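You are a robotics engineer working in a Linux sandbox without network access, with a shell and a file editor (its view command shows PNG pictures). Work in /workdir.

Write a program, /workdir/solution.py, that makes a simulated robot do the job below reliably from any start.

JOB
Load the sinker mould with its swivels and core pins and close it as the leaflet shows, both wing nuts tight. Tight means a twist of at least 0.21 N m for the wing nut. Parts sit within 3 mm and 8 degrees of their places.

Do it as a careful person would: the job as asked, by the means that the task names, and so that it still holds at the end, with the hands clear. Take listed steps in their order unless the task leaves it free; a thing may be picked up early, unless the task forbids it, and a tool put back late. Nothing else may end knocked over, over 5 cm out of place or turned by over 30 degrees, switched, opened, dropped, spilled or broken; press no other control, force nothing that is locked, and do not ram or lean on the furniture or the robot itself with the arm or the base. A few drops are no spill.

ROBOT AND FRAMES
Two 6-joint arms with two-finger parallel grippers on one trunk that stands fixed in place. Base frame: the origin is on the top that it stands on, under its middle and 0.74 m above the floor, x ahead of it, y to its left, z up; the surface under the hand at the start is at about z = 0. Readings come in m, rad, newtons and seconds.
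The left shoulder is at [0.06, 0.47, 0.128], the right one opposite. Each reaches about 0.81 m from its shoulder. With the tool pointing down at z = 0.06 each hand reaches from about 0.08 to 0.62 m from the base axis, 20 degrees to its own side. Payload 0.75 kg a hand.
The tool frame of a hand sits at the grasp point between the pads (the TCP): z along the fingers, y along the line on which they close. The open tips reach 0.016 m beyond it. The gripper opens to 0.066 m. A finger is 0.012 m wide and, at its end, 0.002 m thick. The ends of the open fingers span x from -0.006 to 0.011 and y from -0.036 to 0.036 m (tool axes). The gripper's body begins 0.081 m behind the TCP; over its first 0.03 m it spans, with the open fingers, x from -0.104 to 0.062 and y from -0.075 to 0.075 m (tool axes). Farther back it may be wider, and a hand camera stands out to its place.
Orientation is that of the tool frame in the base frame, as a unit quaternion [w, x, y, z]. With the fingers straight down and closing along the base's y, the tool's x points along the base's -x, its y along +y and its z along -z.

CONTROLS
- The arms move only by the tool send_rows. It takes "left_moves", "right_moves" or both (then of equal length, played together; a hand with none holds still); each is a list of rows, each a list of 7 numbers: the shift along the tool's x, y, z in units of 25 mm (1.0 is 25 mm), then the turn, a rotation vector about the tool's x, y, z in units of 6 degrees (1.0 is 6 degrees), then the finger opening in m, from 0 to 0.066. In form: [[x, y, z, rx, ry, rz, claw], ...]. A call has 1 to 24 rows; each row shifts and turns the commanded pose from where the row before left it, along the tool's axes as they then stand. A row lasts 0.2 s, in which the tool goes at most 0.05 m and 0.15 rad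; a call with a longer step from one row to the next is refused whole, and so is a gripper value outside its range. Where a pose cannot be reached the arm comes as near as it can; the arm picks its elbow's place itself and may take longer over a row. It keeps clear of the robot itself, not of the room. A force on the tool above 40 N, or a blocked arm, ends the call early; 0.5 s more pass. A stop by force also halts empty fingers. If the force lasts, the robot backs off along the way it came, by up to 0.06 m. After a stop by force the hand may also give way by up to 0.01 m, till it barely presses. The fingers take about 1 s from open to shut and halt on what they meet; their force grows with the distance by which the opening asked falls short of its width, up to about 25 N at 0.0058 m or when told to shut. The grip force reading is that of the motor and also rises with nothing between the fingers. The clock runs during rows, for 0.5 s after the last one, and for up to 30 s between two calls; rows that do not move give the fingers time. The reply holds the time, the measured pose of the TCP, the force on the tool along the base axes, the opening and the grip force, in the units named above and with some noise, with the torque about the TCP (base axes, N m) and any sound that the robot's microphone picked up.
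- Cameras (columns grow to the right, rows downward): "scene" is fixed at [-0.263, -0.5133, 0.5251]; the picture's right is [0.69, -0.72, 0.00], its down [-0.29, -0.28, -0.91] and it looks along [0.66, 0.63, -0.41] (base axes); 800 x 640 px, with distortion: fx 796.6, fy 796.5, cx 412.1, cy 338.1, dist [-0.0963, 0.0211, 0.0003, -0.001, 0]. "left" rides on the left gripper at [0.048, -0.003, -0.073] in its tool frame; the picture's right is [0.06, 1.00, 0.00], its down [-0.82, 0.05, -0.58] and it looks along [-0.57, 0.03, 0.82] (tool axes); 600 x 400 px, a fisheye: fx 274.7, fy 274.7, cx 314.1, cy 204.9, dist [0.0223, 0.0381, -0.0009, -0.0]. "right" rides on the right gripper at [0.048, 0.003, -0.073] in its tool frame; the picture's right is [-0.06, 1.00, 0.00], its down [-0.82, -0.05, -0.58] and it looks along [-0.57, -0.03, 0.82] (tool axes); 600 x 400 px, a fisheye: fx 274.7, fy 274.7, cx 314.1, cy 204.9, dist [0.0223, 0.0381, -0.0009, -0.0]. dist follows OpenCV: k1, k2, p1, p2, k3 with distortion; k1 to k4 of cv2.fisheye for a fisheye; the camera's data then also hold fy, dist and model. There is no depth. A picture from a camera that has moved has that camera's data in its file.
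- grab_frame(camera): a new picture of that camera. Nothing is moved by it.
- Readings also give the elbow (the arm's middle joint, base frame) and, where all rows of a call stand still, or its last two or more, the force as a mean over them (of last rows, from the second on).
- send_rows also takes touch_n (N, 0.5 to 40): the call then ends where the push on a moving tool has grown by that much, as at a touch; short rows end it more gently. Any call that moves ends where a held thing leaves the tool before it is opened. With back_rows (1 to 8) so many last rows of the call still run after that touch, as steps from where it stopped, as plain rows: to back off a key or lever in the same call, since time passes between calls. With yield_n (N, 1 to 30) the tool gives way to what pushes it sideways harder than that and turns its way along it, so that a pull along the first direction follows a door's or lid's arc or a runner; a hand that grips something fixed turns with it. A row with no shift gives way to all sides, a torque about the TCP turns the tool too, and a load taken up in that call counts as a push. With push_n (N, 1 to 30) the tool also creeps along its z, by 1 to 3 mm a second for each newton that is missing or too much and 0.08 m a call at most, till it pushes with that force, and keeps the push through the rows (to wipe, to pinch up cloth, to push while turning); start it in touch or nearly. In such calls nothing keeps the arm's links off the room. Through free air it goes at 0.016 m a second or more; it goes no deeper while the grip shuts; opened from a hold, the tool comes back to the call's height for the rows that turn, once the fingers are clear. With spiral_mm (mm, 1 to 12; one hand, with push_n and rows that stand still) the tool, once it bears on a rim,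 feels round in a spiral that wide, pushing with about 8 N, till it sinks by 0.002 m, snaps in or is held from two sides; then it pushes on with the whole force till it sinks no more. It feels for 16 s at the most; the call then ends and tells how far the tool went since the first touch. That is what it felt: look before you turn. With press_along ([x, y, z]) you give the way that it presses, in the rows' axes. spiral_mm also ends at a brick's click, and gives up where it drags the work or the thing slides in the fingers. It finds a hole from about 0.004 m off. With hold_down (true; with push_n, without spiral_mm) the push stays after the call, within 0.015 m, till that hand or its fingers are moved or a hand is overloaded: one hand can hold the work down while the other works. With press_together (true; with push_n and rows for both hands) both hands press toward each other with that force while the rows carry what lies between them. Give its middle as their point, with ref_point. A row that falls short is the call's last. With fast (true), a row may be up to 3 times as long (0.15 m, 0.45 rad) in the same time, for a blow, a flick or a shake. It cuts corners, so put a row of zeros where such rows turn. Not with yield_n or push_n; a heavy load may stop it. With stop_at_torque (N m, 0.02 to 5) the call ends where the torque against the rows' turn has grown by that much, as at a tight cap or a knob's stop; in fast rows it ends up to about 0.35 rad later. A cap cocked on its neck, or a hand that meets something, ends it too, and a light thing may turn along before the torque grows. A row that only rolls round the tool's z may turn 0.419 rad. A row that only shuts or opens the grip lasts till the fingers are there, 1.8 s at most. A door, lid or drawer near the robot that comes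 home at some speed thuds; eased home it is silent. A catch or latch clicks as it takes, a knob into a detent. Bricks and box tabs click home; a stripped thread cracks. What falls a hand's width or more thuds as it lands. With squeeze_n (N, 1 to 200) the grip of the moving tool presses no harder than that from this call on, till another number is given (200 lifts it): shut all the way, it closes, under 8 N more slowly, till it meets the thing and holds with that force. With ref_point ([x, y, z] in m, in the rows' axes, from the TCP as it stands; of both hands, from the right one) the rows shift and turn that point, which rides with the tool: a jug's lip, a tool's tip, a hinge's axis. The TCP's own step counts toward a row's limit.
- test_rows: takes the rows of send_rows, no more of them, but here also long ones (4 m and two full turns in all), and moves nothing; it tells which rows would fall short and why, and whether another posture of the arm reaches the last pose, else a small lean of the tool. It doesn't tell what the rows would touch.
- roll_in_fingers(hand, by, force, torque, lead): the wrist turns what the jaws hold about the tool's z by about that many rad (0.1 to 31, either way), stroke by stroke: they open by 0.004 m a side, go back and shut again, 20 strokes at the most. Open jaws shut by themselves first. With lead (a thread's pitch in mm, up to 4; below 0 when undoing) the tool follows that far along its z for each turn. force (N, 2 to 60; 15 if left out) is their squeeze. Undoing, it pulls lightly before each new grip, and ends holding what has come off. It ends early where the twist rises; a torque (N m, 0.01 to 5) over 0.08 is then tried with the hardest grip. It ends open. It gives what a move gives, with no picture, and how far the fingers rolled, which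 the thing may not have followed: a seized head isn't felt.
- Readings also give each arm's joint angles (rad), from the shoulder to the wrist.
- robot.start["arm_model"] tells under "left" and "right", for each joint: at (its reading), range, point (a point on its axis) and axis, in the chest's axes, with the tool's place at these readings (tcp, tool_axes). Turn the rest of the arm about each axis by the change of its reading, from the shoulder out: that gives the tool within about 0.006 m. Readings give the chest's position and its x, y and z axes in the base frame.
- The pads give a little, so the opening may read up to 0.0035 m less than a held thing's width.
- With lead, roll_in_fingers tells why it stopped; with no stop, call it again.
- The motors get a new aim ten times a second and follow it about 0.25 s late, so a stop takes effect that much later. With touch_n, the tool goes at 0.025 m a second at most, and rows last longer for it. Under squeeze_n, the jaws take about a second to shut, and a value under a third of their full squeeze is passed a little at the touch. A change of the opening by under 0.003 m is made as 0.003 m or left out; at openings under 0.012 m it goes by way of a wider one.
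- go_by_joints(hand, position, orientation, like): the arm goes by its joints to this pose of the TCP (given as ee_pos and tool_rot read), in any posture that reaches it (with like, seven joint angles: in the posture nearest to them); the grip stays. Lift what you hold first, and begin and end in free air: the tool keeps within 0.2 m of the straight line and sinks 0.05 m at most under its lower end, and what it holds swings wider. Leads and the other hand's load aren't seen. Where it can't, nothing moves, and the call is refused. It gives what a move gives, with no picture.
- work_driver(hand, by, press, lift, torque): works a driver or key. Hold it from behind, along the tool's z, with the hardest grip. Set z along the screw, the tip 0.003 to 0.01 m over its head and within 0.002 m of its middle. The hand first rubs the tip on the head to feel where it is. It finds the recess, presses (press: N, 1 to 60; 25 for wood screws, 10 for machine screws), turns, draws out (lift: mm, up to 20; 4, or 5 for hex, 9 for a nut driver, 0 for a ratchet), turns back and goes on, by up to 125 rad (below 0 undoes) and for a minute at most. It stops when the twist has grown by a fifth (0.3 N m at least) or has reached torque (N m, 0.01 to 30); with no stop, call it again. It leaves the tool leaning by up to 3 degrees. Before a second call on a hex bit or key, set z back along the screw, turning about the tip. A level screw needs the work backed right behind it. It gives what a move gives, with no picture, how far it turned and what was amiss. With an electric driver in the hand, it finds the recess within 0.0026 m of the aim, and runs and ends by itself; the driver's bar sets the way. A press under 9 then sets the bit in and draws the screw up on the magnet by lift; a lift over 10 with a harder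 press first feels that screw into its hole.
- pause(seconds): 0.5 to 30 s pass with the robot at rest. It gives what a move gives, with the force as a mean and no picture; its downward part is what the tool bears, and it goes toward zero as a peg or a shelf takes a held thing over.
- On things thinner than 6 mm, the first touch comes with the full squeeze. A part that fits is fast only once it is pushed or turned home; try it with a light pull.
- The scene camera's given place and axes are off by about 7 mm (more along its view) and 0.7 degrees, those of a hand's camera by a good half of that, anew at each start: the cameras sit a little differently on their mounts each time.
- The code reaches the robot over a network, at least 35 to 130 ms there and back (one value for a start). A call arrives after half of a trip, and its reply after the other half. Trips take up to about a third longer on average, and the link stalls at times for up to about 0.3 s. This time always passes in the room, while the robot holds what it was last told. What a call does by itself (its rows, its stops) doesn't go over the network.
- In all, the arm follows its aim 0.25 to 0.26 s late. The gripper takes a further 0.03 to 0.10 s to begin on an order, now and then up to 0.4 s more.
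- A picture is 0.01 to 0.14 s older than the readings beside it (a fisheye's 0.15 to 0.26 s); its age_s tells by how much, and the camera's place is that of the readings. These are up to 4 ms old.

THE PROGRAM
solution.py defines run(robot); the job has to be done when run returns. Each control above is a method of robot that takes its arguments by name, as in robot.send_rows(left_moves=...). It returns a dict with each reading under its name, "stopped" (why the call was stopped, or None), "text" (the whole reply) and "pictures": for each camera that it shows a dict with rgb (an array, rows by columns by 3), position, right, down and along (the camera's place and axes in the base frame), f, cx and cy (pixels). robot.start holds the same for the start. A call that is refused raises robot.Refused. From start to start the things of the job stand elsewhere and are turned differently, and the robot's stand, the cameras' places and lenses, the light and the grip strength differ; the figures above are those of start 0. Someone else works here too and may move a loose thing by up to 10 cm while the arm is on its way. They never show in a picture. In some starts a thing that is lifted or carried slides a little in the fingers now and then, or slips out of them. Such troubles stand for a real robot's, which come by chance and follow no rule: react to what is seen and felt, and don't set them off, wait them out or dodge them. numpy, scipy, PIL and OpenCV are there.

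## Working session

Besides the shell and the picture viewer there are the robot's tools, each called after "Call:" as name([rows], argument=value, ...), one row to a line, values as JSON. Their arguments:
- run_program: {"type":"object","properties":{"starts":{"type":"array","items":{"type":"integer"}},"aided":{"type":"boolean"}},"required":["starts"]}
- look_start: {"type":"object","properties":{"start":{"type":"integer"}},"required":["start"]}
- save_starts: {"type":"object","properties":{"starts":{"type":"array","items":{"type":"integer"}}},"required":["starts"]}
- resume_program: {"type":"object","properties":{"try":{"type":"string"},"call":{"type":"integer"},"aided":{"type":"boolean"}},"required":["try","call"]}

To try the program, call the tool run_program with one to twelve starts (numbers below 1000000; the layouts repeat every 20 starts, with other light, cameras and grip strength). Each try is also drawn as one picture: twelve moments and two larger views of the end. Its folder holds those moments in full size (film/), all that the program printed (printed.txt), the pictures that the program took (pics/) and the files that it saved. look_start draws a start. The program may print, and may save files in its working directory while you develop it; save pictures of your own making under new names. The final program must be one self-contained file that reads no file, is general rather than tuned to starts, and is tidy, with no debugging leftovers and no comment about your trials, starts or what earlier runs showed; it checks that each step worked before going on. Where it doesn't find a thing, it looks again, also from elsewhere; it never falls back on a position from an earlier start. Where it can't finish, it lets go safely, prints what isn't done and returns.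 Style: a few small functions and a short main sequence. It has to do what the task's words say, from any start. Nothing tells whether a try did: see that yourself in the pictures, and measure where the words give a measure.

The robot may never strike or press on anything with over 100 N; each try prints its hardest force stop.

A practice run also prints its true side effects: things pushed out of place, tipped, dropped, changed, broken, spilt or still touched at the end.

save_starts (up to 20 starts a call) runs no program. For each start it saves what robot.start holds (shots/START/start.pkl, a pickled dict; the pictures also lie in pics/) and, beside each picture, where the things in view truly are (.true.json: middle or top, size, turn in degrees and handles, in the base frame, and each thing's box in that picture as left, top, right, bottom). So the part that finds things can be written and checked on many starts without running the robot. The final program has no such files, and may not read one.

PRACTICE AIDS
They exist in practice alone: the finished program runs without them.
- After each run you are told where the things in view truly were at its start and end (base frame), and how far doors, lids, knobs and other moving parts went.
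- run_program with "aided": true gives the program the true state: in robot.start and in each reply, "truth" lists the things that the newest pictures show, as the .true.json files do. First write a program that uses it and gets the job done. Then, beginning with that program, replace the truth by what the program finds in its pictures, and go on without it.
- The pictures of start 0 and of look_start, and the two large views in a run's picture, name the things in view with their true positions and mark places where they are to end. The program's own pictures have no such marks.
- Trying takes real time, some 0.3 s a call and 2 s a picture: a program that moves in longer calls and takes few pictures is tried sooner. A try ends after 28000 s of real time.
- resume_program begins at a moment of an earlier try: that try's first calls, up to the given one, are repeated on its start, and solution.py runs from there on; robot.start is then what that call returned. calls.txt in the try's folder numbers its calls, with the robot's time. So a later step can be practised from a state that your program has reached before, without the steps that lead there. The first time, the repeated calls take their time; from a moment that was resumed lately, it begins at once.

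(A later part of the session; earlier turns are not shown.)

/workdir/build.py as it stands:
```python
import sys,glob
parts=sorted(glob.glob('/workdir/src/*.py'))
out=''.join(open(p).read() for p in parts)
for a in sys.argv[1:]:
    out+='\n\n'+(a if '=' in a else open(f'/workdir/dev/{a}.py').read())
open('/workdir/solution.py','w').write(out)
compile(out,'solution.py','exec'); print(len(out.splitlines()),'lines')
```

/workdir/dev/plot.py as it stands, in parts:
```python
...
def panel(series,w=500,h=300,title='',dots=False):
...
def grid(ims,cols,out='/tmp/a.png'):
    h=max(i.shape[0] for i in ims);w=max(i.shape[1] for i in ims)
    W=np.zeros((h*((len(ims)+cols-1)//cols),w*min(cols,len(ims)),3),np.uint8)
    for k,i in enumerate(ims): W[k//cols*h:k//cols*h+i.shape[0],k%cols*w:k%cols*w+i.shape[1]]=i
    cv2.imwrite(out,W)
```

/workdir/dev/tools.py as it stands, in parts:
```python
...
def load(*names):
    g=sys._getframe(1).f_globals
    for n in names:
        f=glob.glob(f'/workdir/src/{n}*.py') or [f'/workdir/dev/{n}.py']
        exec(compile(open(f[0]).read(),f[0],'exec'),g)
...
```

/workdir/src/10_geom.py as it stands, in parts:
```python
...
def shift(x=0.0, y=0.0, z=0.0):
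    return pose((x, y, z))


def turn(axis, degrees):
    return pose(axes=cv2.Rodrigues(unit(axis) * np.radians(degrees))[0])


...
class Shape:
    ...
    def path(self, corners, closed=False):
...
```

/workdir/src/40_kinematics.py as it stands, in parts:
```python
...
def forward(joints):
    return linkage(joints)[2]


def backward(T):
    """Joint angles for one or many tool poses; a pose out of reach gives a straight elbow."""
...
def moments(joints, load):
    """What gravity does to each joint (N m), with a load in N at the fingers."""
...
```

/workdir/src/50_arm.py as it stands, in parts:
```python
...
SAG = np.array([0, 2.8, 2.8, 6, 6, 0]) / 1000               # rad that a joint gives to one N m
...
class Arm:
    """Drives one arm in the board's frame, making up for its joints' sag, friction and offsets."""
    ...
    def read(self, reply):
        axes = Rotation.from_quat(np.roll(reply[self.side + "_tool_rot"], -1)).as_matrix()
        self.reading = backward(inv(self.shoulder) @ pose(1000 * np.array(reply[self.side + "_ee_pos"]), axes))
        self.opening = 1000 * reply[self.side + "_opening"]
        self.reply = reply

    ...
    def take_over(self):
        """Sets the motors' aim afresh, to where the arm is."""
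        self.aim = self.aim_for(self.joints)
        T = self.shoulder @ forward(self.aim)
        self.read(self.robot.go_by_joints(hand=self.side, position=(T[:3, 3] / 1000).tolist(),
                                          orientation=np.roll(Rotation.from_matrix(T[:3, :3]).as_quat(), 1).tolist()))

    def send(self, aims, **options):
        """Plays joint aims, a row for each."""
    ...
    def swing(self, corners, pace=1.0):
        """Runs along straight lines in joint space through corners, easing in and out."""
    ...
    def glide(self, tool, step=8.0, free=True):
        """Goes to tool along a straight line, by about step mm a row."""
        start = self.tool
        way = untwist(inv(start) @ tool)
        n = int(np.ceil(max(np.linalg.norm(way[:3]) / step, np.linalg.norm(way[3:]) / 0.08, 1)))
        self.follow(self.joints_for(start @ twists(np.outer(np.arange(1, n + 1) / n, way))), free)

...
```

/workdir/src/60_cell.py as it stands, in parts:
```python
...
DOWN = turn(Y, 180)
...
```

```bash
cd /workdir && cat > /tmp/a.py <<'E'
import sys; sys.path.insert(0,'/workdir/dev')
from tools import *
load('10','40')
np.set_printoptions(precision=1,suppress=True,linewidth=170)
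L=pickle.load(open('runs/010_start1/log.pkl','rb'))
c,s=np.cos(-0.87),np.sin(-0.87); Rz=np.array([[c,s,0],[-s,c,0],[0,0,1]])
for i in list(range(6,30))+list(range(130,162)):
    l=L[i]; Q=np.array(l[3]); q=np.array([-Q[0],Q[1],Q[3]-np.pi/2,Q[4],Q[5],Q[6]])
    d=Rz@(forward(l[1])[:3,3]-forward(l[2])[:3,3])
    print(i,l[0],'%.1f'%l[4],1000*(q-l[2])[:5],d,Rz@l[5])
E
python3 /tmp/a.py
```

```text
6 0.01 37.4 [-1.3 20.5  9.1 -0.  -0.1] [ -0.8  -0.5 -12.6] [ 0.  -0.6  0.8]
7 0.01 39.1 [-1.3 19.5  9.1 -0.   0.2] [ -0.8  -0.5 -12.6] [ 0.8 -0.5 -0.5]
8 0.01 40.9 [-1.3 19.5  9.1 -0.   0.5] [ -1.1  -0.9 -12.6] [ 0.2 -0.4  0.2]
9 0.01 42.7 [-1.3 19.5  9.1 -0.   0.8] [ -1.1  -0.9 -12.6] [-0.1 -0.8  0.7]
10 0.01 44.5 [-1.3 19.5  7.1 -0.   1.1] [ -1.2  -0.9 -12.6] [-0.2 -0.5 -0.6]
11 0.01 46.2 [-1.3 19.5  7.1 -0.   1.4] [ -1.3  -0.9 -12.5] [-0.6  0.1  0. ]
12 0.02 48.0 [-1.3 19.5  9.1 -0.   0.8] [ -1.1  -0.8 -12.5] [ 3.1 -0.1  1. ]
13 0.02 49.8 [-1.3 19.5  9.1 -0.   2.2] [ -1.5  -0.8 -12.5] [-2.6 -0.6 -2.4]
14 0.02 51.6 [-1.3 19.5  9.1 -0.  -2.4] [ -0.6  -0.7 -12.5] [ 7.5 -0.1  1.7]
15 0.02 53.4 [-1.3 19.5  9.1 -0.  -3. ] [ -0.7  -0.7 -12.6] [ 6.9 -0.5  1.6]
16 0.02 55.1 [-1.3 19.5  9.1 -0.   3.4] [ -1.9  -0.4 -12.5] [-7.7  0.7 -3.2]
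17 0.02 56.9 [-1.3 19.5  4.1 -0.   6.8] [ -1.3  -0.4 -11. ] [ 0.9  0.  -0.3]
18 0.02 58.6 [-1.3 19.5  4.1 -0.   7.4] [ -1.4  -0.4 -11. ] [-2.8 -0.1 -0.8]
19 0.02 60.4 [-1.3 19.5  4.1 -0.   6. ] [ -1.2  -0.3 -11. ] [-0.6  0.9  0. ]
20 0.02 62.2 [-1.3 19.5  4.1 -0.   6.6] [ -1.4  -0.4 -11.1] [2.8 0.2 1.3]
21 0.02 64.0 [-1.3 19.5  4.1 -0.   7.2] [ -1.5  -0.4 -11.1] [ 2.4 -0.4  1.4]
22 0.02 65.8 [-1.3 19.5  4.1 -0.  11.8] [ -2.3  -0.3 -11. ] [-9.2  0.8 -2.9]
23 0.02 67.6 [-1.3 19.5  4.1 -0.  10.4] [ -2.   -0.3 -11. ] [ 1.5 -1.  -0.1]
24 0.05 69.4 [-1.3 19.5  4.1 -0.   6.9] [ -1.3  -0.3 -11.1] [5.3 0.4 1.9]
25 0.05 71.2 [-1.3 19.5  4.1 -0.   5.4] [ -1.4  -0.3 -11.1] [-1.6 -0.2 -1.5]
26 0.05 72.9 [-1.3 19.5  4.1 -0.   3.9] [ -0.9  -0.3 -11.1] [ 1.3 -1.6  1.6]
27 0.05 74.7 [-1.3 19.5  4.1 -0.   2.4] [ -0.6  -0.3 -11. ] [1.2 0.5 1.2]
28 0.05 76.5 [-1.3 19.5  4.1 -0.   2.9] [ -0.5  -0.3 -11. ] [-3.5 -0.  -1. ]
29 0.05 78.3 [-1.3 19.5  4.1 -0.   1.4] [ -0.1  -0.2 -11. ] [-0.1 -0.1  1. ]
130 zero 204.9 [-0.3 17.5  9.1  2.   5.4] [ -2.3  -0.  -11.4] [-0.8  1.2 -0.3]
131 zero 205.7 [-0.3 17.5  9.1  2.   5.4] [ -2.2   0.  -11.4] [-1.7  0.5  0. ]
132 one 206.5 [-0.3 17.5  9.1  2.   5.4] [ -2.2   0.  -11.3] [-1.   0.2  0. ]
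133 one 207.3 [-0.3 17.5  9.1  2.   5.4] [ -2.2   0.  -11.3] [-1.2  0.3 -0.5]
134 one 208.0 [-0.3 17.5  9.1  2.   5.4] [ -2.2   0.  -11.3] [-1.6 -0.6 -0.6]
135 one 208.8 [-0.3 17.5  9.1  2.   5.4] [ -2.2   0.  -11.3] [-1.5  0.2  0.2]
136 one 209.6 [-0.3 17.5  9.1  2.   5.4] [ -2.2   0.  -11.3] [-0.1 -0.2 -0.8]
137 one 210.4 [-0.3 17.5  9.1  2.   5.4] [ -2.2   0.  -11.3] [-6.6 -0.1 -1.4]
138 one 211.2 [-0.3 17.5  9.1 -0.   1.4] [ -0.9   0.4 -11.2] [0.6 0.4 0.7]
139 one 212.0 [-0.3 17.5  9.1 -2.  -0.6] [ -0.7   0.5 -11.2] [6.4 0.4 3. ]
140 one 212.8 [-0.3 17.5  9.1 -2.  -0.6] [ -0.7   0.5 -11.3] [ 6.4 -0.5  2.2]
141 one 213.6 [-0.3 17.5  9.1 -2.  -0.6] [ -0.9   0.5 -11.4] [-4.6  0.1 -2.3]
142 one 214.3 [-0.3 17.5  9.1 -2.  -0.6] [ -0.9   0.5 -11.4] [-4.  -0.6 -1.9]
143 one 215.1 [-0.3 17.5  9.1 -2.  -0.6] [ -0.9   0.5 -11.3] [1.4 0.1 1.4]
144 one 215.9 [-0.3 17.5  9.1 -2.  -0.6] [ -0.9   0.5 -11.4] [ 2.7 -0.3  1.6]
145 one 216.7 [-0.3 17.5  9.1 -2.   1.4] [ -1.2   0.5 -11.4] [-1.4 -0.7 -0.5]
146 one 217.4 [-0.3 17.5  9.1 -2.   1.4] [ -1.2   0.5 -11.4] [-0.1 -0.4 -0.8]
147 one 218.2 [-0.3 17.5  9.1 -2.   1.4] [ -1.2   0.5 -11.3] [-1.5  0.4 -1.2]
148 one 219.0 [-0.3 17.5  9.1 -2.   1.4] [ -1.1   0.4 -11.3] [-1.5  0.1  0.6]
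149 one 219.8 [-0.3 17.5  9.1 -2.   1.4] [ -1.1   0.4 -11.3] [-1.2  0.4  0.6]
150 one 220.5 [-0.3 17.5  9.1 -2.   3.4] [ -1.4   0.4 -11.3] [-4.6 -0.5 -1.7]
151 one 221.3 [-0.3 17.5  9.1 -2.   3.4] [ -1.4   0.4 -11.3] [-2.  -0.5 -1.4]
152 one 222.1 [-0.3 17.5  9.1 -2.   3.4] [ -1.4   0.4 -11.2] [-1.1 -0.4 -0.6]
153 one 222.8 [-0.3 17.5  9.1 -0.   3.4] [ -1.3   0.3 -11.2] [-1.8  1.1 -0.2]
154 one 223.6 [-0.3 17.5  7.1 -0.   3.4] [ -1.3   0.3 -11.2] [-1.3  0.  -1. ]
155 one 224.4 [-0.3 17.5  7.1 -0.   3.4] [ -1.3   0.3 -11.2] [-2.   0.8 -0.8]
156 one 225.2 [-0.3 17.5  7.1 -0.   1.4] [ -0.9   0.3 -11.1] [ 5.2 -0.1  2. ]
157 one 226.0 [-0.3 17.5  9.1 -0.   1.4] [ -0.8   0.3 -11.2] [ 4.8 -0.2  2.6]
158 one 226.7 [-0.3 17.5  9.1 -0.  -0.6] [ -0.9   0.3 -11.3] [ 1.8 -1.   0.4]
159 one 227.5 [-0.3 17.5  9.1 -0.  -0.6] [ -0.9   0.3 -11.3] [ 1.5  0.4 -0.4]
160 one 228.3 [-0.3 17.5  9.1 -0.  -0.6] [ -0.9   0.3 -11.3] [1.3 0.2 0.5]
161 one 229.2 [-0.3 17.5 11.1 -0.  -3.6] [ -0.9   0.4 -12.1] [ 8.3 -0.3  3. ]
```

```bash
cd /workdir
cat > dev/x2.py <<'E'
import pickle
def run(robot):
    log=[]
    a=Arm(robot,'left'); a.take_over()
    def rec(*tag): log.append((tag,a.reading,a.aim,a.reply['left_joint angles'],a.reply['clock'],a.reply['left_ft_force'],1000*np.array(a.reply['left_ee_pos'])))
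    for r in RS:
        T=turn(Z,-50)@shift(r,0,-10)@turn(Y,-10)@DOWN
        a.swing([backward(T)]); a.trim[:]=0
        def line(z0,z1,n): return backward(np.array([shift(z=z0+(z1-z0)*k/n)@T for k in range(1,n+1)]))
        a.send([backward(T)])
        for n in (2,8):
            for i in range(10):
                a.send(line(0,25,3)); a.send(line(25,0,n)); rec(r,'plain',n)
        for k in range(3):
            a.send(line(0,30,3)); a.send(line(30,12,3))
            for i in range(12): a.send(line(12-i,11-i,1)); rec(r,'step',11-i)
        for i in range(10):
            a.glide(a.shoulder@shift(z=6)@T,2,False); a.glide(a.shoulder@T,2,False); rec(r,'glide',0)
        for i in range(12):
            a.send([a.aim+0.002*np.eye(6)[4]*(-1)**i]); rec(r,'nudge',(-1)**i)
    pickle.dump(log,open('log.pkl','wb'))
E
python3 build.py x2 "RS=(440,520,580)"
```

```text
1104 lines
```

Call:
run_program(starts=[1])

```text
start 1: the program ran to its end; ended at 449 s after 349 calls; force stops 0; side effects: none; picture: runs/012_start1/film.png
truly, at the start (base frame, m): locating dowel middle [0.445, 0.34, 0.035], turned -90.0 degrees; locating dowel middle [0.445, 0.3, 0.035], turned -90.0 degrees; barrel swivel middle [0.275, 0.265, 0.03], turned -90.0 degrees; barrel swivel middle [0.275, 0.22, 0.03], turned -90.0 degrees; barrel swivel middle [0.275, 0.175, 0.03], turned -90.0 degrees; core pin middle [0.289, -0.155, 0.031], turned -90.0 degrees; core pin middle [0.289, -0.2, 0.031], turned -90.0 degrees; core pin middle [0.289, -0.245, 0.031], turned -90.0 degrees; upper mould half middle [0.37, 0.265, 0.047], turned -90.0 degrees; sprue plate middle [0.455, -0.245, 0.03], turned -90.0 degrees; spacer collar middle [0.391, -0.178, 0.023], turned -46.0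 degrees; spacer collar middle [0.486, -0.098, 0.023], turned 16.0 degrees; wing nut middle [0.409, -0.347, 0.023], turned 171.0 degrees; wing nut middle [0.326, -0.355, 0.023], turned -125.0 degrees; lower mould half middle [0.393, 0.01, 0.049], turned -90.0 degrees; mould project board middle [0.36, 0.01, 0.017], turned -90.0 degrees
truly, at the end (base frame, m): locating dowel middle [0.445, 0.34, 0.035], turned -90.0 degrees; locating dowel middle [0.445, 0.3, 0.035], turned -90.0 degrees; barrel swivel middle [0.275, 0.265, 0.03], turned -90.0 degrees; barrel swivel middle [0.275, 0.22, 0.03], turned -90.0 degrees; barrel swivel middle [0.275, 0.175, 0.03], turned -90.0 degrees; core pin middle [0.289, -0.155, 0.031], turned -90.0 degrees; core pin middle [0.289, -0.2, 0.031], turned -90.0 degrees; core pin middle [0.289, -0.245, 0.031], turned -90.0 degrees; upper mould half middle [0.37, 0.265, 0.047], turned -90.0 degrees; sprue plate middle [0.455, -0.245, 0.03], turned -90.0 degrees; spacer collar middle [0.391, -0.178, 0.023], turned -46.0 degrees; spacer collar middle [0.486, -0.098, 0.023], turned 16.0 degrees; wing nut middle [0.409, -0.347, 0.023], turned 171.0 degrees; wing nut middle [0.326, -0.355, 0.023], turned -125.0 degrees; lower mould half middle [0.393, 0.01, 0.049], turned -90.0 degrees; mould project board middle [0.36, 0.01, 0.017], turned -90.0 degrees
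```

```bash
cd /workdir && cat > /tmp/a.py <<'E'
import sys; sys.path.insert(0,'/workdir/dev')
from tools import *
load('10','40')
np.set_printoptions(precision=1,suppress=True,linewidth=200)
L=pickle.load(open('runs/012_start1/log.pkl','rb'))
Rz=turn(Z,50)[:3,:3]
ims=[]
for r in (440,520,580):
    S=[l for l in L if l[0][0]==r]
    D=np.array([Rz@(l[6]-(60,470,128))-(r,0,-10+(l[0][2] if l[0][1]=='step' else 0)) for l in S])
    F=np.array([Rz@l[5] for l in S])
    print(r,'q',S[0][1].round(2).tolist())
    for name,sl in (('plain2',slice(0,10)),('plain8',slice(10,20)),('step',slice(20,56)),('glide',slice(56,66)),('nudge',slice(66,78))):
        print('  ',name,'mean',D[sl].mean(0),'sd',D[sl].std(0).round(2).tolist(),'diff sd',(np.diff(D[sl],axis=0).std(0)/1.414).round(2).tolist())
    ims+=[panel([D[:,0],D[:,1]],650,260,'radial, tang %d'%r),panel([D[:,2]],650,260,'z')]
grid(ims,2)
E
python3 /tmp/a.py
```

```text
440 q [-0.87, 0.21, 0.11, 0.0, 1.09, -0.0]
   plain2 mean [-2.2 -0.1 -2.8] sd [0.75, 0.31, 0.77] diff sd [0.78, 0.26, 0.93]
   plain8 mean [-2.3 -0.3 -4.1] sd [0.77, 0.13, 0.6] diff sd [0.49, 0.1, 0.49]
   step mean [-1.6 -0.1 -6.9] sd [0.37, 0.13, 1.22] diff sd [0.31, 0.11, 0.69]
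   glide mean [ 0.4 -0.2 -2. ] sd [1.13, 0.29, 0.68] diff sd [0.74, 0.22, 0.62]
   nudge mean [ 0.3 -0.1 -2.9] sd [0.67, 0.05, 0.09] diff sd [0.16, 0.04, 0.06]
520 q [-0.87, 0.48, -0.28, -0.0, 1.21, 0.0]
   plain2 mean [ -3.4   0.4 -10.1] sd [1.01, 0.54, 1.95] diff sd [1.15, 0.2, 1.62]
   plain8 mean [-2.5 -0.4 -9.9] sd [0.88, 0.09, 1.06] diff sd [0.77, 0.1, 1.16]
   step mean [ -2.1  -0.5 -13.9] sd [0.43, 0.12, 1.15] diff sd [0.26, 0.09, 0.81]
   glide mean [-0.4 -0.2 -3.3] sd [0.76, 0.22, 1.7] diff sd [0.76, 0.23, 1.58]
   nudge mean [-1.6 -0.4 -5.4] sd [0.18, 0.06, 0.1] diff sd [0.08, 0.04, 0.03]
580 q [-0.87, 0.74, -0.7, -0.0, 1.38, 0.0]
   plain2 mean [ -5.    0.4 -20.2] sd [1.11, 0.07, 3.28] diff sd [0.86, 0.07, 2.74]
   plain8 mean [ -3.4   0.3 -16.6] sd [0.71, 0.12, 0.93] diff sd [0.5, 0.07, 0.97]
   step mean [ -3.2   0.3 -19.6] sd [0.63, 0.13, 1.92] diff sd [0.37, 0.1, 0.9]
   glide mean [ -2.   -0.1 -11.4] sd [1.29, 0.34, 2.24] diff sd [1.42, 0.25, 2.06]
   nudge mean [ -1.   -0.1 -12.6] sd [0.35, 0.12, 0.24] diff sd [0.24, 0.06, 0.07]
```

View /tmp/a.png

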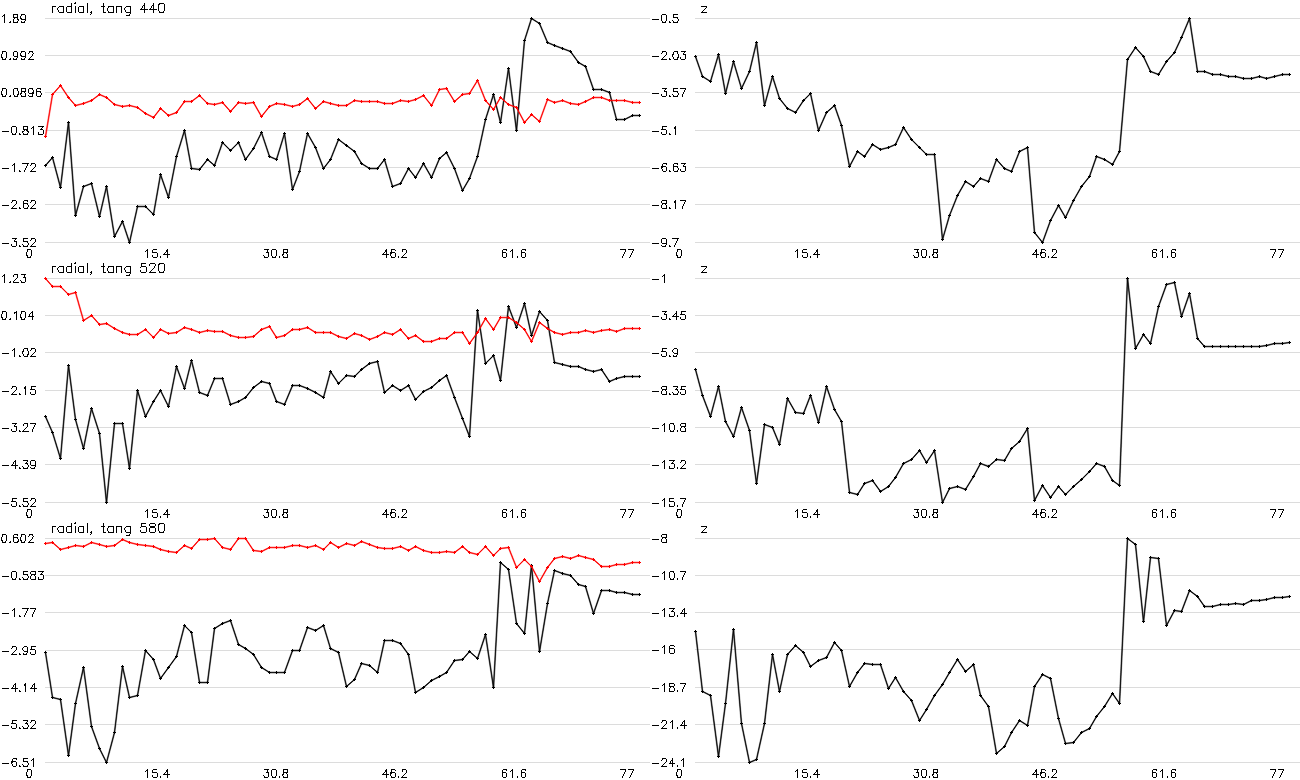

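```bash
cd /workdir && cat > dev/x3.py <<'E'
import pickle
def run(robot):
    log=[]
    a=Arm(robot,'left'); a.take_over()
    def rec(*tag): log.append((tag,a.reading,a.aim,a.reply['left_joint angles'],a.reply['clock'],a.reply['left_ft_force'],1000*np.array(a.reply['left_ee_pos'])))
    def go(T):
        a.aim=backward(T); T=a.shoulder@T
        a.read(robot.go_by_joints(hand='left', position=(T[:3, 3] / 1000).tolist(),orientation=np.roll(Rotation.from_matrix(T[:3, :3]).as_quat(), 1).tolist()))
    def rest(tag):
        a.read(robot.pause(seconds=30)); rec(r,'rest',tag)
    for r in RS:
        T=turn(Z,-50)@shift(r,0,-10)@turn(Y,-10)@DOWN
        def line(z0,z1,n): return backward(np.array([shift(z=z0+(z1-z0)*k/n)@T for k in range(1,n+1)]))
        go(T); rest('first')
        for dz in (25,5):
            for i in range(8):
                go(shift(z=dz)@T); go(T); rec(r,'go',dz)
            rest('go')
        for k in range(4):
            for i in range(4):
                a.send(np.vstack([line(0,25,3),line(25,0,3)])); rec(r,'rows',k)
            rest('rows')
        open('text.txt','w').write(a.reply['text'])
        go(T); rest('reset')
        for i in range(14): go(shift(z=-i)@T); rec(r,'gostep',-i)
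    pickle.dump(log,open('log.pkl','wb'))
E
python3 build.py x3 "RS=(500,580)"
```

```text
1109 lines
```

Call:
run_program(starts=[1])

```text
start 1: the program ran to its end; ended at 627 s after 145 calls; force stops 0; side effects: none; picture: runs/013_start1/film.png
truly, at the start (base frame, m): locating dowel middle [0.445, 0.34, 0.035], turned -90.0 degrees; locating dowel middle [0.445, 0.3, 0.035], turned -90.0 degrees; barrel swivel middle [0.275, 0.265, 0.03], turned -90.0 degrees; barrel swivel middle [0.275, 0.22, 0.03], turned -90.0 degrees; barrel swivel middle [0.275, 0.175, 0.03], turned -90.0 degrees; core pin middle [0.289, -0.155, 0.031], turned -90.0 degrees; core pin middle [0.289, -0.2, 0.031], turned -90.0 degrees; core pin middle [0.289, -0.245, 0.031], turned -90.0 degrees; upper mould half middle [0.37, 0.265, 0.047], turned -90.0 degrees; sprue plate middle [0.455, -0.245, 0.03], turned -90.0 degrees; spacer collar middle [0.391, -0.178, 0.023], turned -46.0 degrees; spacer collar middle [0.486, -0.098, 0.023], turned 16.0 degrees; wing nut middle [0.409, -0.347, 0.023], turned 171.0 degrees; wing nut middle [0.326, -0.355, 0.023], turned -125.0 degrees; lower mould half middle [0.393, 0.01, 0.049], turned -90.0 degrees; mould project board middle [0.36, 0.01, 0.017], turned -90.0 degrees
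truly, at the end (base frame, m): locating dowel middle [0.445, 0.34, 0.035], turned -90.0 degrees; locating dowel middle [0.445, 0.3, 0.035], turned -90.0 degrees; barrel swivel middle [0.275, 0.265, 0.03], turned -90.0 degrees; barrel swivel middle [0.275, 0.22, 0.03], turned -90.0 degrees; barrel swivel middle [0.275, 0.175, 0.03], turned -90.0 degrees; core pin middle [0.289, -0.155, 0.031], turned -90.0 degrees; core pin middle [0.289, -0.2, 0.031], turned -90.0 degrees; core pin middle [0.289, -0.245, 0.031], turned -90.0 degrees; upper mould half middle [0.37, 0.265, 0.047], turned -90.0 degrees; sprue plate middle [0.455, -0.245, 0.03], turned -90.0 degrees; spacer collar middle [0.391, -0.178, 0.023], turned -46.0 degrees; spacer collar middle [0.486, -0.098, 0.023], turned 16.0 degrees; wing nut middle [0.409, -0.347, 0.023], turned 171.0 degrees; wing nut middle [0.326, -0.355, 0.023], turned -125.0 degrees; lower mould half middle [0.393, 0.01, 0.049], turned -90.0 degrees; mould project board middle [0.36, 0.01, 0.017], turned -90.0 degrees
```

```bash
cd /workdir && cat runs/013_start1/text.txt; cat > /tmp/a.py <<'E'
import sys; sys.path.insert(0,'/workdir/dev')
from tools import *
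load('10','40')
np.set_printoptions(precision=1,suppress=True,linewidth=200)
L=pickle.load(open('runs/013_start1/log.pkl','rb'))
Rz=turn(Z,50)[:3,:3]
for l in L:
    r=l[0][0]
    D=Rz@(l[6]-(60,470,128))-(r,0,-10+(l[0][2] if l[0][1]=='gostep' else 0))
    print(*l[0],'%.1f'%l[4],D,Rz@l[5], '%.0f'%(1000*(l[3][5]-l[2][4])),end=' | ' if l[0][1]!='rest' else '\n')
E
python3 /tmp/a.py
```

```text
clock: 584.9
left_ee_pos: [0.4298, 0.0279, 0.1019]
left_tool_rot: [0.063, 0.422, 0.904, -0.03]
left_ft_force: [3.6, -3.3, 0.9]
left_mean force: [4.49, -5.13, 0.89]
left_wrist_torque: [0.1, 0.07, 0.01]
left_opening: 0.0659
left_grasp_force: 0.1
left_joint angles: [0.873, 0.752, 0.0, 0.841, 0.002, 1.41, 0.0]
left_elbow: [0.2199, 0.2801, 0.3059]
right_ee_pos: [0.3593, -0.2117, 0.2311]
right_tool_rot: [-0.006, 0.001, 1.0, -0.006]
right_ft_force: [0.8, -0.2, 0.4]
right_mean force: [0.0, 0.0, 0.04]
right_wrist_torque: [0.02, 0.02, -0.01]
right_opening: 0.0659
right_grasp_force: 0.0
right_joint angles: [0.712, 0.134, 0.0, 1.391, -0.002, 1.634, 0.712]
right_elbow: [0.1351, -0.4048, 0.4171]
chest position: [-0.0002, 0.0, 0.1281]
chest axes: [[1.0, 0.0, 0.0], [0.0, 1.0, 0.0], [0.0, 0.0, 1.0]]500 rest first 32.8 [-2.6 -0.8 -8.5] [-1.2  0.2  1.1] 5
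500 go 25 34.6 [-0.7 -0.7 -5.6] [3.5 0.  3.1] 8 | 500 go 25 36.3 [-1.  -0.8 -5.7] [ 3.5 -0.7  3.5] 8 | 500 go 25 38.0 [-1.1 -0.9 -5.6] [3.5 0.6 3.5] 8 | 500 go 25 39.8 [-0.7 -0.8 -5. ] [ 3.1 -0.7  2.3] 10 | 500 go 25 41.5 [-0.5 -0.7 -4.8] [2.  0.  2.6] 8 | 500 go 25 43.2 [-1.  -1.  -5.7] [3.  0.1 2.5] 7 | 500 go 25 44.9 [-1.1 -0.6 -5.5] [ 3.9 -0.4  2.6] 8 | 500 go 25 46.6 [-0.5 -0.7 -4.5] [ 1.  -0.7  3.1] 8 | 500 rest go 77.2 [-2.5 -0.4 -9.2] [-0.4 -0.2  0.9] 5
500 go 5 78.7 [-2.4 -0.3 -9.3] [ 2.8 -0.1  2.4] 7 | 500 go 5 80.3 [-2.7 -0.4 -9.2] [ 0.8 -0.7  0.5] 8 | 500 go 5 81.9 [-2.5 -0.3 -8.9] [ 0.7 -0.2  1.5] 8 | 500 go 5 83.5 [-2.6 -0.4 -8.8] [ 0.8 -0.6  0.8] 8 | 500 go 5 85.1 [-2.3 -0.3 -9. ] [2.  0.2 0.9] 7 | 500 go 5 86.7 [-2.  -0.5 -8.8] [1.3 0.6 0.6] 7 | 500 go 5 88.2 [-2.  -0.4 -8.6] [ 0.5 -0.9  1.1] 7 | 500 go 5 89.8 [-2.  -0.3 -8.7] [1.5 0.1 2. ] 7 | 500 rest go 120.4 [ -2.5  -0.1 -10.3] [-0.2 -0.4  0.9] 5
500 rows 0 122.2 [-0.1 -0.1 -6.9] [3.4 0.3 2.7] 7 | 500 rows 0 124.0 [-1.3 -0.1 -8.7] [5.6 0.8 2.1] 7 | 500 rows 0 125.8 [ 0.1 -0.1 -6.4] [ 3.4 -0.4  2.6] 8 | 500 rows 0 127.5 [-2.2 -0.2 -8.4] [6.9 0.6 1.4] 8 | 500 rest rows 158.1 [ -3.7  -0.4 -10.1] [ 1.4 -0.3  1.6] 7
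500 rows 1 159.9 [-0.8 -0.2 -6.6] [2.7 0.1 2.9] 5 | 500 rows 1 161.7 [-0.8 -0.4 -6.2] [ 3.3 -0.1  2.8] 8 | 500 rows 1 163.4 [-0.9 -0.4 -5.5] [4.2 0.2 2.5] 10 | 500 rows 1 165.2 [-2.5 -0.2 -8. ] [ 5.7 -0.4  2.9] 7 | 500 rest rows 195.8 [-4.2  0.4 -9.8] [ 1.1 -0.4 -0.7] 5
500 rows 2 197.6 [-2.   0.3 -7.3] [5.  0.2 2.2] 5 | 500 rows 2 199.5 [-0.7  0.3 -5.7] [ 2.9 -0.1  2.2] 7 | 500 rows 2 201.2 [-0.8  0.4 -4.7] [4.1 0.2 2.1] 10 | 500 rows 2 203.0 [-0.5  0.3 -5. ] [ 2.9 -0.2  2.5] 8 | 500 rest rows 233.6 [-2.4  0.  -9.5] [-1.1  0.9  0.9] 5
500 rows 3 235.4 [-1.3  0.  -7.5] [5.8 0.5 2.5] 8 | 500 rows 3 237.2 [-0.9  0.1 -7.4] [ 4.1 -0.6  2.5] 7 | 500 rows 3 238.9 [-0.9  0.2 -6.8] [5.3 0.8 2.9] 10 | 500 rows 3 240.7 [-1.7  0.2 -8.6] [5.3 0.8 3.4] 3 | 500 rest rows 271.3 [ -3.1   0.1 -10.9] [0.1 0.  1.6] 3
500 rest reset 302.6 [ -3.2  -0.  -11.3] [0.1 0.2 0.5] 3
500 gostep 0 303.4 [ -3.2  -0.  -11.3] [-1.  -0.2  0.1] 3 | 500 gostep -1 304.2 [ -3.2  -0.  -10.3] [-0.2  1.3  0.6] 6 | 500 gostep -2 304.9 [-2.7 -0.1 -9.3] [3.7 0.5 1.6] 6 | 500 gostep -3 305.7 [-2.5  0.  -8.3] [1.4 0.4 1.8] 7 | 500 gostep -4 306.5 [-2.1 -0.1 -7.5] [ 0.7 -0.3  1.9] 8 | 500 gostep -5 307.3 [-1.7 -0.1 -6.5] [ 0.6 -0.2  2.2] 9 | 500 gostep -6 308.0 [-1.7  0.1 -6.4] [4.  1.1 1. ] 6 | 500 gostep -7 308.8 [-1.7 -0.1 -6.3] [ 3.1 -0.1  2.9] 6 | 500 gostep -8 309.6 [-1.6 -0.1 -5.6] [ 3.1 -0.1  3.1] 7 | 500 gostep -9 310.4 [-1.1 -0.3 -5.1] [ 1.2 -0.2  2.9] 6 | 500 gostep -10 311.2 [-0.7 -0.3 -4.6] [ 2.7 -0.3  3.3] 4 | 500 gostep -11 311.9 [-1.  -0.2 -3.9] [0.7 0.6 3. ] 7 | 500 gostep -12 312.7 [-0.7 -0.2 -4.3] [ 1.4 -0.9  3.8] 7 | 500 gostep -13 313.5 [-0.8 -0.1 -3.5] [ 1.  -0.2  2.7] 10 | 580 rest first 345.5 [ -2.5  -0.  -12. ] [-4.4  0.5  0.5] 5
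580 go 25 347.3 [ -1.2   0.  -13.1] [ 9.3 -0.1  2.6] 11 | 580 go 25 349.1 [ -1.3   0.  -13.7] [11.7  0.2  1.7] 11 | 580 go 25 350.8 [ -1.1   0.1 -13.2] [9.7 0.2 1.9] 11 | 580 go 25 352.6 [ -0.8  -0.  -12.9] [8.4 0.5 3.1] 11 | 580 go 25 354.3 [ -1.4  -0.1 -15. ] [11.4  0.1  1.9] 9 | 580 go 25 356.3 [ -1.2  -0.2 -13.7] [10.3  0.3  3.4] 11 | 580 go 25 358.1 [ -1.2  -0.  -14.5] [11.4 -0.1  2.4] 9 | 580 go 25 359.9 [ -0.8  -0.  -13.3] [ 9.2 -0.   2.1] 11 | 580 rest go 390.4 [ -2.3  -0.2 -15.5] [2.9 0.5 0.1] 5
580 go 5 392.0 [ -1.3  -0.3 -13.2] [10.3 -0.3  2.9] 9 | 580 go 5 393.6 [ -1.3  -0.1 -12.6] [9.8 0.4 3.5] 9 | 580 go 5 395.2 [ -1.6  -0.3 -14. ] [10.2  0.7  2.1] 7 | 580 go 5 396.8 [ -1.5  -0.3 -13.8] [9.9 0.2 2.6] 7 | 580 go 5 398.4 [ -1.6  -0.4 -14. ] [7.9 0.1 1.6] 7 | 580 go 5 400.0 [ -1.6  -0.5 -13.9] [10.6  0.3  2.8] 5 | 580 go 5 401.5 [ -1.9  -0.4 -14. ] [7.7 0.9 2.7] 9 | 580 go 5 403.1 [ -1.7  -0.3 -13.7] [10.7 -0.1  2.8] 7 | 580 rest go 433.7 [ -2.4  -0.6 -14.9] [ 1.9 -0.1  0.8] 5
580 rows 0 435.5 [ -1.   -0.5 -11.1] [7.5 0.4 2.6] 9 | 580 rows 0 437.2 [ -0.8  -0.5 -10.9] [ 6.2 -0.8  3. ] 9 | 580 rows 0 439.0 [ -1.4  -0.6 -13.6] [10.2 -0.   2.2] 5 | 580 rows 0 440.8 [ -1.   -0.5 -12. ] [ 9.2 -1.   2.5] 12 | 580 rest rows 471.4 [ -2.3  -0.9 -13.5] [ 2.4 -0.1  0.1] 11
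580 rows 1 473.4 [ -1.7  -0.9 -13.2] [10.1  0.7  2.9] 7 | 580 rows 1 475.2 [ -1.5  -0.7 -12.9] [ 9.  -0.3  3. ] 7 | 580 rows 1 476.9 [ -2.   -0.5 -14.8] [11.4 -0.2  2.4] 5 | 580 rows 1 478.7 [ -0.9  -0.6 -11.3] [ 8.3 -1.1  3. ] 12 | 580 rest rows 509.3 [ -2.1   0.  -13.6] [ 2.1 -0.1  1.2] 9
580 rows 2 511.3 [ -2.6  -0.1 -16.3] [12.6 -0.4  2.5] 4 | 580 rows 2 513.1 [ -2.4   0.1 -15.6] [12.   0.3  2. ] 4 | 580 rows 2 514.8 [-0.5 -0.3 -9.8] [7.1 0.7 2.3] 12 | 580 rows 2 516.6 [ -2.1  -0.1 -14.9] [11.2  0.6  2.6] 5 | 580 rest rows 547.2 [ -2.8  -0.3 -15.3] [2.1 0.7 0.3] 4
580 rows 3 549.0 [ -2.3  -0.3 -14.1] [10.5  0.6  2.7] 4 | 580 rows 3 550.7 [ -1.4  -0.4 -11.9] [ 8.5 -0.7  2.6] 9 | 580 rows 3 552.5 [ -1.3  -0.4 -12.1] [8.  0.2 3.4] 7 | 580 rows 3 554.3 [ -2.5  -0.4 -15.9] [12.1  0.8  1.7] 2 | 580 rest rows 584.9 [ -3.6  -0.9 -16.1] [4.8 0.6 0.9] 0
580 rest reset 616.3 [ -2.7  -0.2 -13.7] [-1.5 -0.2 -1. ] 4
580 gostep 0 617.0 [ -2.7  -0.2 -13.8] [-1.   0.1 -0.4] 4 | 580 gostep -1 617.9 [ -2.5  -0.3 -12.7] [2.2 0.5 1.2] 8 | 580 gostep -2 618.7 [ -2.1  -0.3 -11.8] [ 2.3 -0.6  1.2] 7 | 580 gostep -3 619.5 [ -1.3  -0.2 -11.1] [7.8 0.1 2.9] 7 | 580 gostep -4 620.2 [ -1.5  -0.3 -11.7] [ 8.5 -0.1  2.2] 7 | 580 gostep -5 621.0 [ -1.6  -0.2 -12.6] [8.2 0.1 2.4] 5 | 580 gostep -6 621.8 [ -1.7  -0.3 -11.8] [ 4.1 -0.6  1.1] 6 | 580 gostep -7 622.6 [ -1.1  -0.2 -11. ] [7.6 0.4 3.2] 7 | 580 gostep -8 623.3 [ -1.4  -0.4 -11.4] [8.2 0.1 3.7] 8 | 580 gostep -9 624.1 [ -1.4  -0.1 -10.8] [5.6 0.8 1.6] 8 | 580 gostep -10 624.9 [ -1.8  -0.2 -12. ] [8.4 0.9 3.3] 5 | 580 gostep -11 625.7 [ -1.5  -0.2 -11.2] [ 7.2 -0.3  2.4] 8 | 580 gostep -12 626.5 [ -1.5  -0.2 -10.4] [6.  0.5 2.4] 11 | 580 gostep -13 627.2 [ -1.8  -0.3 -11.7] [ 8.7 -0.1  3.4] 7 | 
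```

```bash
cd /workdir
cat > /tmp/a.py <<'E'
import sys; sys.path.insert(0,'/workdir/dev')
from tools import *
load('10','40','45','50')
np.set_printoptions(precision=1,suppress=True,linewidth=200)
L=pickle.load(open('runs/013_start1/log.pkl','rb'))
for r in (500,580):
  for kind,sub in (('rest',None),('go',25),('rows',None)):
    S=[l for l in L if l[0][0]==r and l[0][1]==kind and sub in (None,l[0][2])]
    d=np.array([l[1]-l[2] for l in S])*1000
    print(r,kind,d.mean(0),d.std(0),'model',1000*SAG*moments(S[0][1],0))
A=pickle.load(open('dev/armdata.pkl','rb')); print(type(A),len(A)); print(A[0].keys() if isinstance(A[0],dict) else [np.shape(x) for x in A[0]])
E
python3 /tmp/a.py
```

```text
Traceback (most recent call last):
  File "/tmp/a.py", line 3, in <module>
    load('10','40','45','50')
    ~~~~^^^^^^^^^^^^^^^^^^^^^
  File "/workdir/dev/tools.py", line 8, in load
    exec(compile(open(f[0]).read(),f[0],'exec'),g)
    ~~~~^^^^^^^^^^^^^^^^^^^^^^^^^^^^^^^^^^^^^^^^^^
  File "/workdir/src/50_arm.py", line 16, in <module>
    class Arm:
  File "/workdir/src/50_arm.py", line 98, in Arm
    def settle(self, tool, within, point=(PAD_X, 0, TIP_Z), tries=8):
                                          ^^^^^
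NameError: name 'PAD_X' is not defined
```

```bash
cd /workdir && sed -i "s/load('10','40','45','50')/load('10','20','25','40','45','50')/" /tmp/a.py && python3 /tmp/a.py
```

```text
500 rest [ 0.9 14.6  8.3 -2.4  2.4  0.7] [1.1 1.8 2.4 1.3 1.1 1.5] model [ 0.  19.7 10.1  0.   0.6  0. ]
500 go [-0.8 12.4 -3.1 -1.4  6.9 -1.3] [0.3 0.5 1.  0.6 0.4 0.5] model [ 0.  19.7 10.1  0.   0.6  0. ]
500 rows [ 1.4 14.9 -2.1 -3.   6.7  1.4] [0.8 1.7 3.6 1.4 2.7 1.1] model [ 0.  19.7 10.1  0.   0.6  0. ]
580 rest [ 0.3 21.1  6.3 -2.   4.4  1. ] [0.7 2.2 4.4 0.7 2.5 0.8] model [ 0.  23.9 10.3  0.   0.6  0. ]
580 go [ 1.  27.5 -7.5 -2.1 10.1  2. ] [0.3 0.9 1.4 0.6 1.3 0.3] model [ 0.  24.  10.3  0.   0.6  0. ]
580 rows [ 0.2 23.2 -1.2 -1.9  6.7  1.1] [0.5 1.3 5.8 0.6 3.  0.8] model [ 0.  24.  10.3  0.   0.6  0. ]
<class 'list'> 204
dict_keys(['st', 'key', 'true', 'read', 'read2', 'cmd', 'share', 'r'])
```

```bash
cd /workdir && cat > dev/x4.py <<'E'
import pickle
def run(robot):
    log=[]
    a=Arm(robot,'left'); a.take_over()
    def rec(*tag): log.append((tag,a.reading,a.aim,a.reply['left_joint angles'],a.reply['clock'],a.reply['left_ft_force'],1000*np.array(a.reply['left_ee_pos'])))
    T=turn(Z,-50)@shift(530,0,-10)@turn(Y,-15)@DOWN
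    a.swing([backward(T)]); a.read(robot.pause(seconds=25))
    for j,s in ((4,2),(3,2),(1,3),(0,1.5),(2,3)):
        for d in [1]*8+[-1]*16+[1]*16+[-1]*8:
            a.send([a.aim+s/1000*np.eye(6)[j]*d]); rec(j)
        a.read(robot.pause(seconds=15))
    pickle.dump(log,open('log.pkl','wb'))
E
python3 build.py x4
cat > /tmp/a.py <<'E'
import sys; sys.path.insert(0,'/workdir/dev')
from tools import *
load('10','40')
L=pickle.load(open('runs/014_start1/log.pkl','rb'))
Rz=turn(Z,50)[:3,:3]; ims=[]
for j,ax in ((4,0),(3,1),(1,2),(0,1),(2,2)):
    S=[l for l in L if l[0][0]==j]
    P=np.array([Rz@l[6] for l in S]); A=np.array([Rz@forward(l[2])[:3,3] for l in S]); P-=P[0];A-=A[0]
    ims+=[panel([(A[:,ax],P[:,ax])],430,250,'joint %d axis %d'%(j,ax)),panel([P[:,0],P[:,1],P[:,2]],430,250,'P'),panel(list((P-A).T),430,250,'P-A')]
grid(ims,3)
E
```

```text
1092 lines
```

Call:
run_program(starts=[1])

```text
start 1: the program ran to its end; ended at 296 s after 248 calls; force stops 0; side effects: none; picture: runs/014_start1/film.png
truly, at the start (base frame, m): locating dowel middle [0.445, 0.34, 0.035], turned -90.0 degrees; locating dowel middle [0.445, 0.3, 0.035], turned -90.0 degrees; barrel swivel middle [0.275, 0.265, 0.03], turned -90.0 degrees; barrel swivel middle [0.275, 0.22, 0.03], turned -90.0 degrees; barrel swivel middle [0.275, 0.175, 0.03], turned -90.0 degrees; core pin middle [0.289, -0.155, 0.031], turned -90.0 degrees; core pin middle [0.289, -0.2, 0.031], turned -90.0 degrees; core pin middle [0.289, -0.245, 0.031], turned -90.0 degrees; upper mould half middle [0.37, 0.265, 0.047], turned -90.0 degrees; sprue plate middle [0.455, -0.245, 0.03], turned -90.0 degrees; spacer collar middle [0.391, -0.178, 0.023], turned -46.0 degrees; spacer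 collar middle [0.486, -0.098, 0.023], turned 16.0 degrees; wing nut middle [0.409, -0.347, 0.023], turned 171.0 degrees; wing nut middle [0.326, -0.355, 0.023], turned -125.0 degrees; lower mould half middle [0.393, 0.01, 0.049], turned -90.0 degrees; mould project board middle [0.36, 0.01, 0.017], turned -90.0 degrees
truly, at the end (base frame, m): locating dowel middle [0.445, 0.34, 0.035], turned -90.0 degrees; locating dowel middle [0.445, 0.3, 0.035], turned -90.0 degrees; barrel swivel middle [0.275, 0.265, 0.03], turned -90.0 degrees; barrel swivel middle [0.275, 0.22, 0.03], turned -90.0 degrees; barrel swivel middle [0.275, 0.175, 0.03], turned -90.0 degrees; core pin middle [0.289, -0.155, 0.031], turned -90.0 degrees; core pin middle [0.289, -0.2, 0.031], turned -90.0 degrees; core pin middle [0.289, -0.245, 0.031], turned -90.0 degrees; upper mould half middle [0.37, 0.265, 0.047], turned -90.0 degrees; sprue plate middle [0.455, -0.245, 0.03], turned -90.0 degrees; spacer collar middle [0.391, -0.178, 0.023], turned -46.0 degrees; spacer collar middle [0.486, -0.098, 0.023], turned 16.0 degrees; wing nut middle [0.409, -0.347, 0.023], turned 171.0 degrees; wing nut middle [0.326, -0.355, 0.023], turned -125.0 degrees; lower mould half middle [0.393, 0.01, 0.049], turned -90.0 degrees; mould project board middle [0.36, 0.01, 0.017], turned -90.0 degrees
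```

```bash
cd /workdir && python3 /tmp/a.py
```

```text
(no output)
```

View /tmp/a.png

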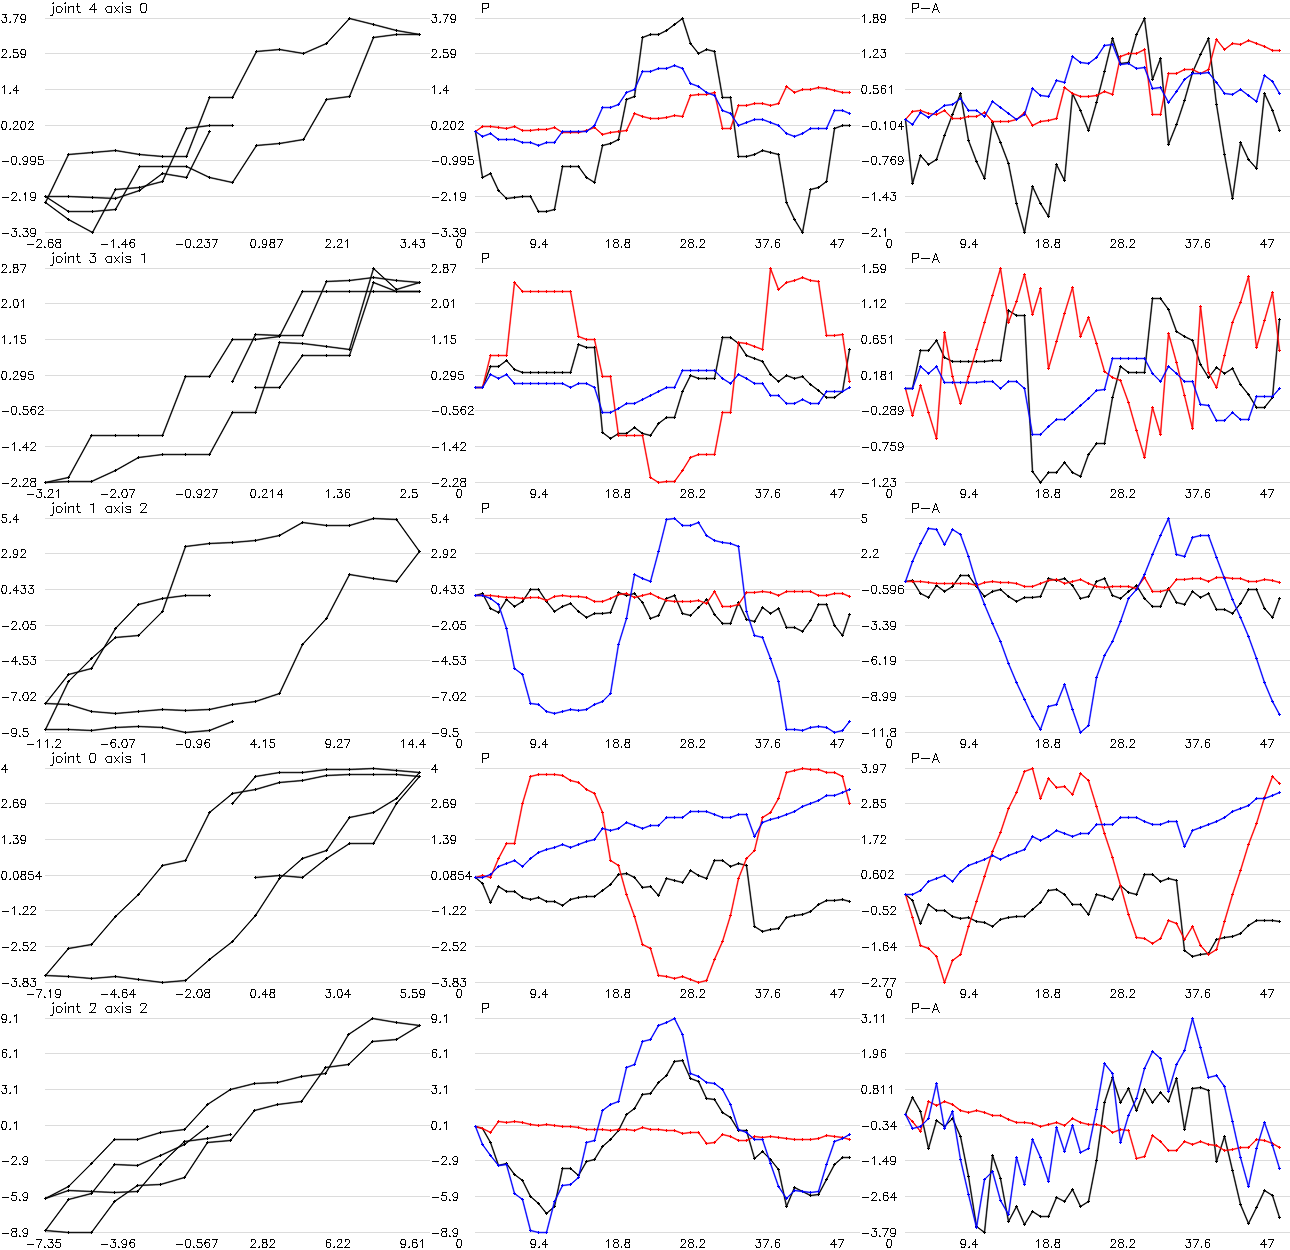

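```bash
cd /workdir && python3 - <<'E'
s=open('dev/x4.py').read()
s=s.replace("a.send([a.aim+s/1000*np.eye(6)[j]*d]); rec(j)","go(a.aim+s/1000*np.eye(6)[j]*d); rec(j)")
s=s.replace("    T=turn","""    def go(q):
        a.aim=q; T=a.shoulder@forward(q)
        a.read(robot.go_by_joints(hand='left', position=(T[:3, 3] / 1000).tolist(),orientation=np.roll(Rotation.from_matrix(T[:3, :3]).as_quat(), 1).tolist()))
    T=turn""")
open('dev/x5.py','w').write(s)
E
python3 build.py x5; sed -i 's/014_start1/015_start1/' /tmp/a.py
```

```text
1095 lines
```

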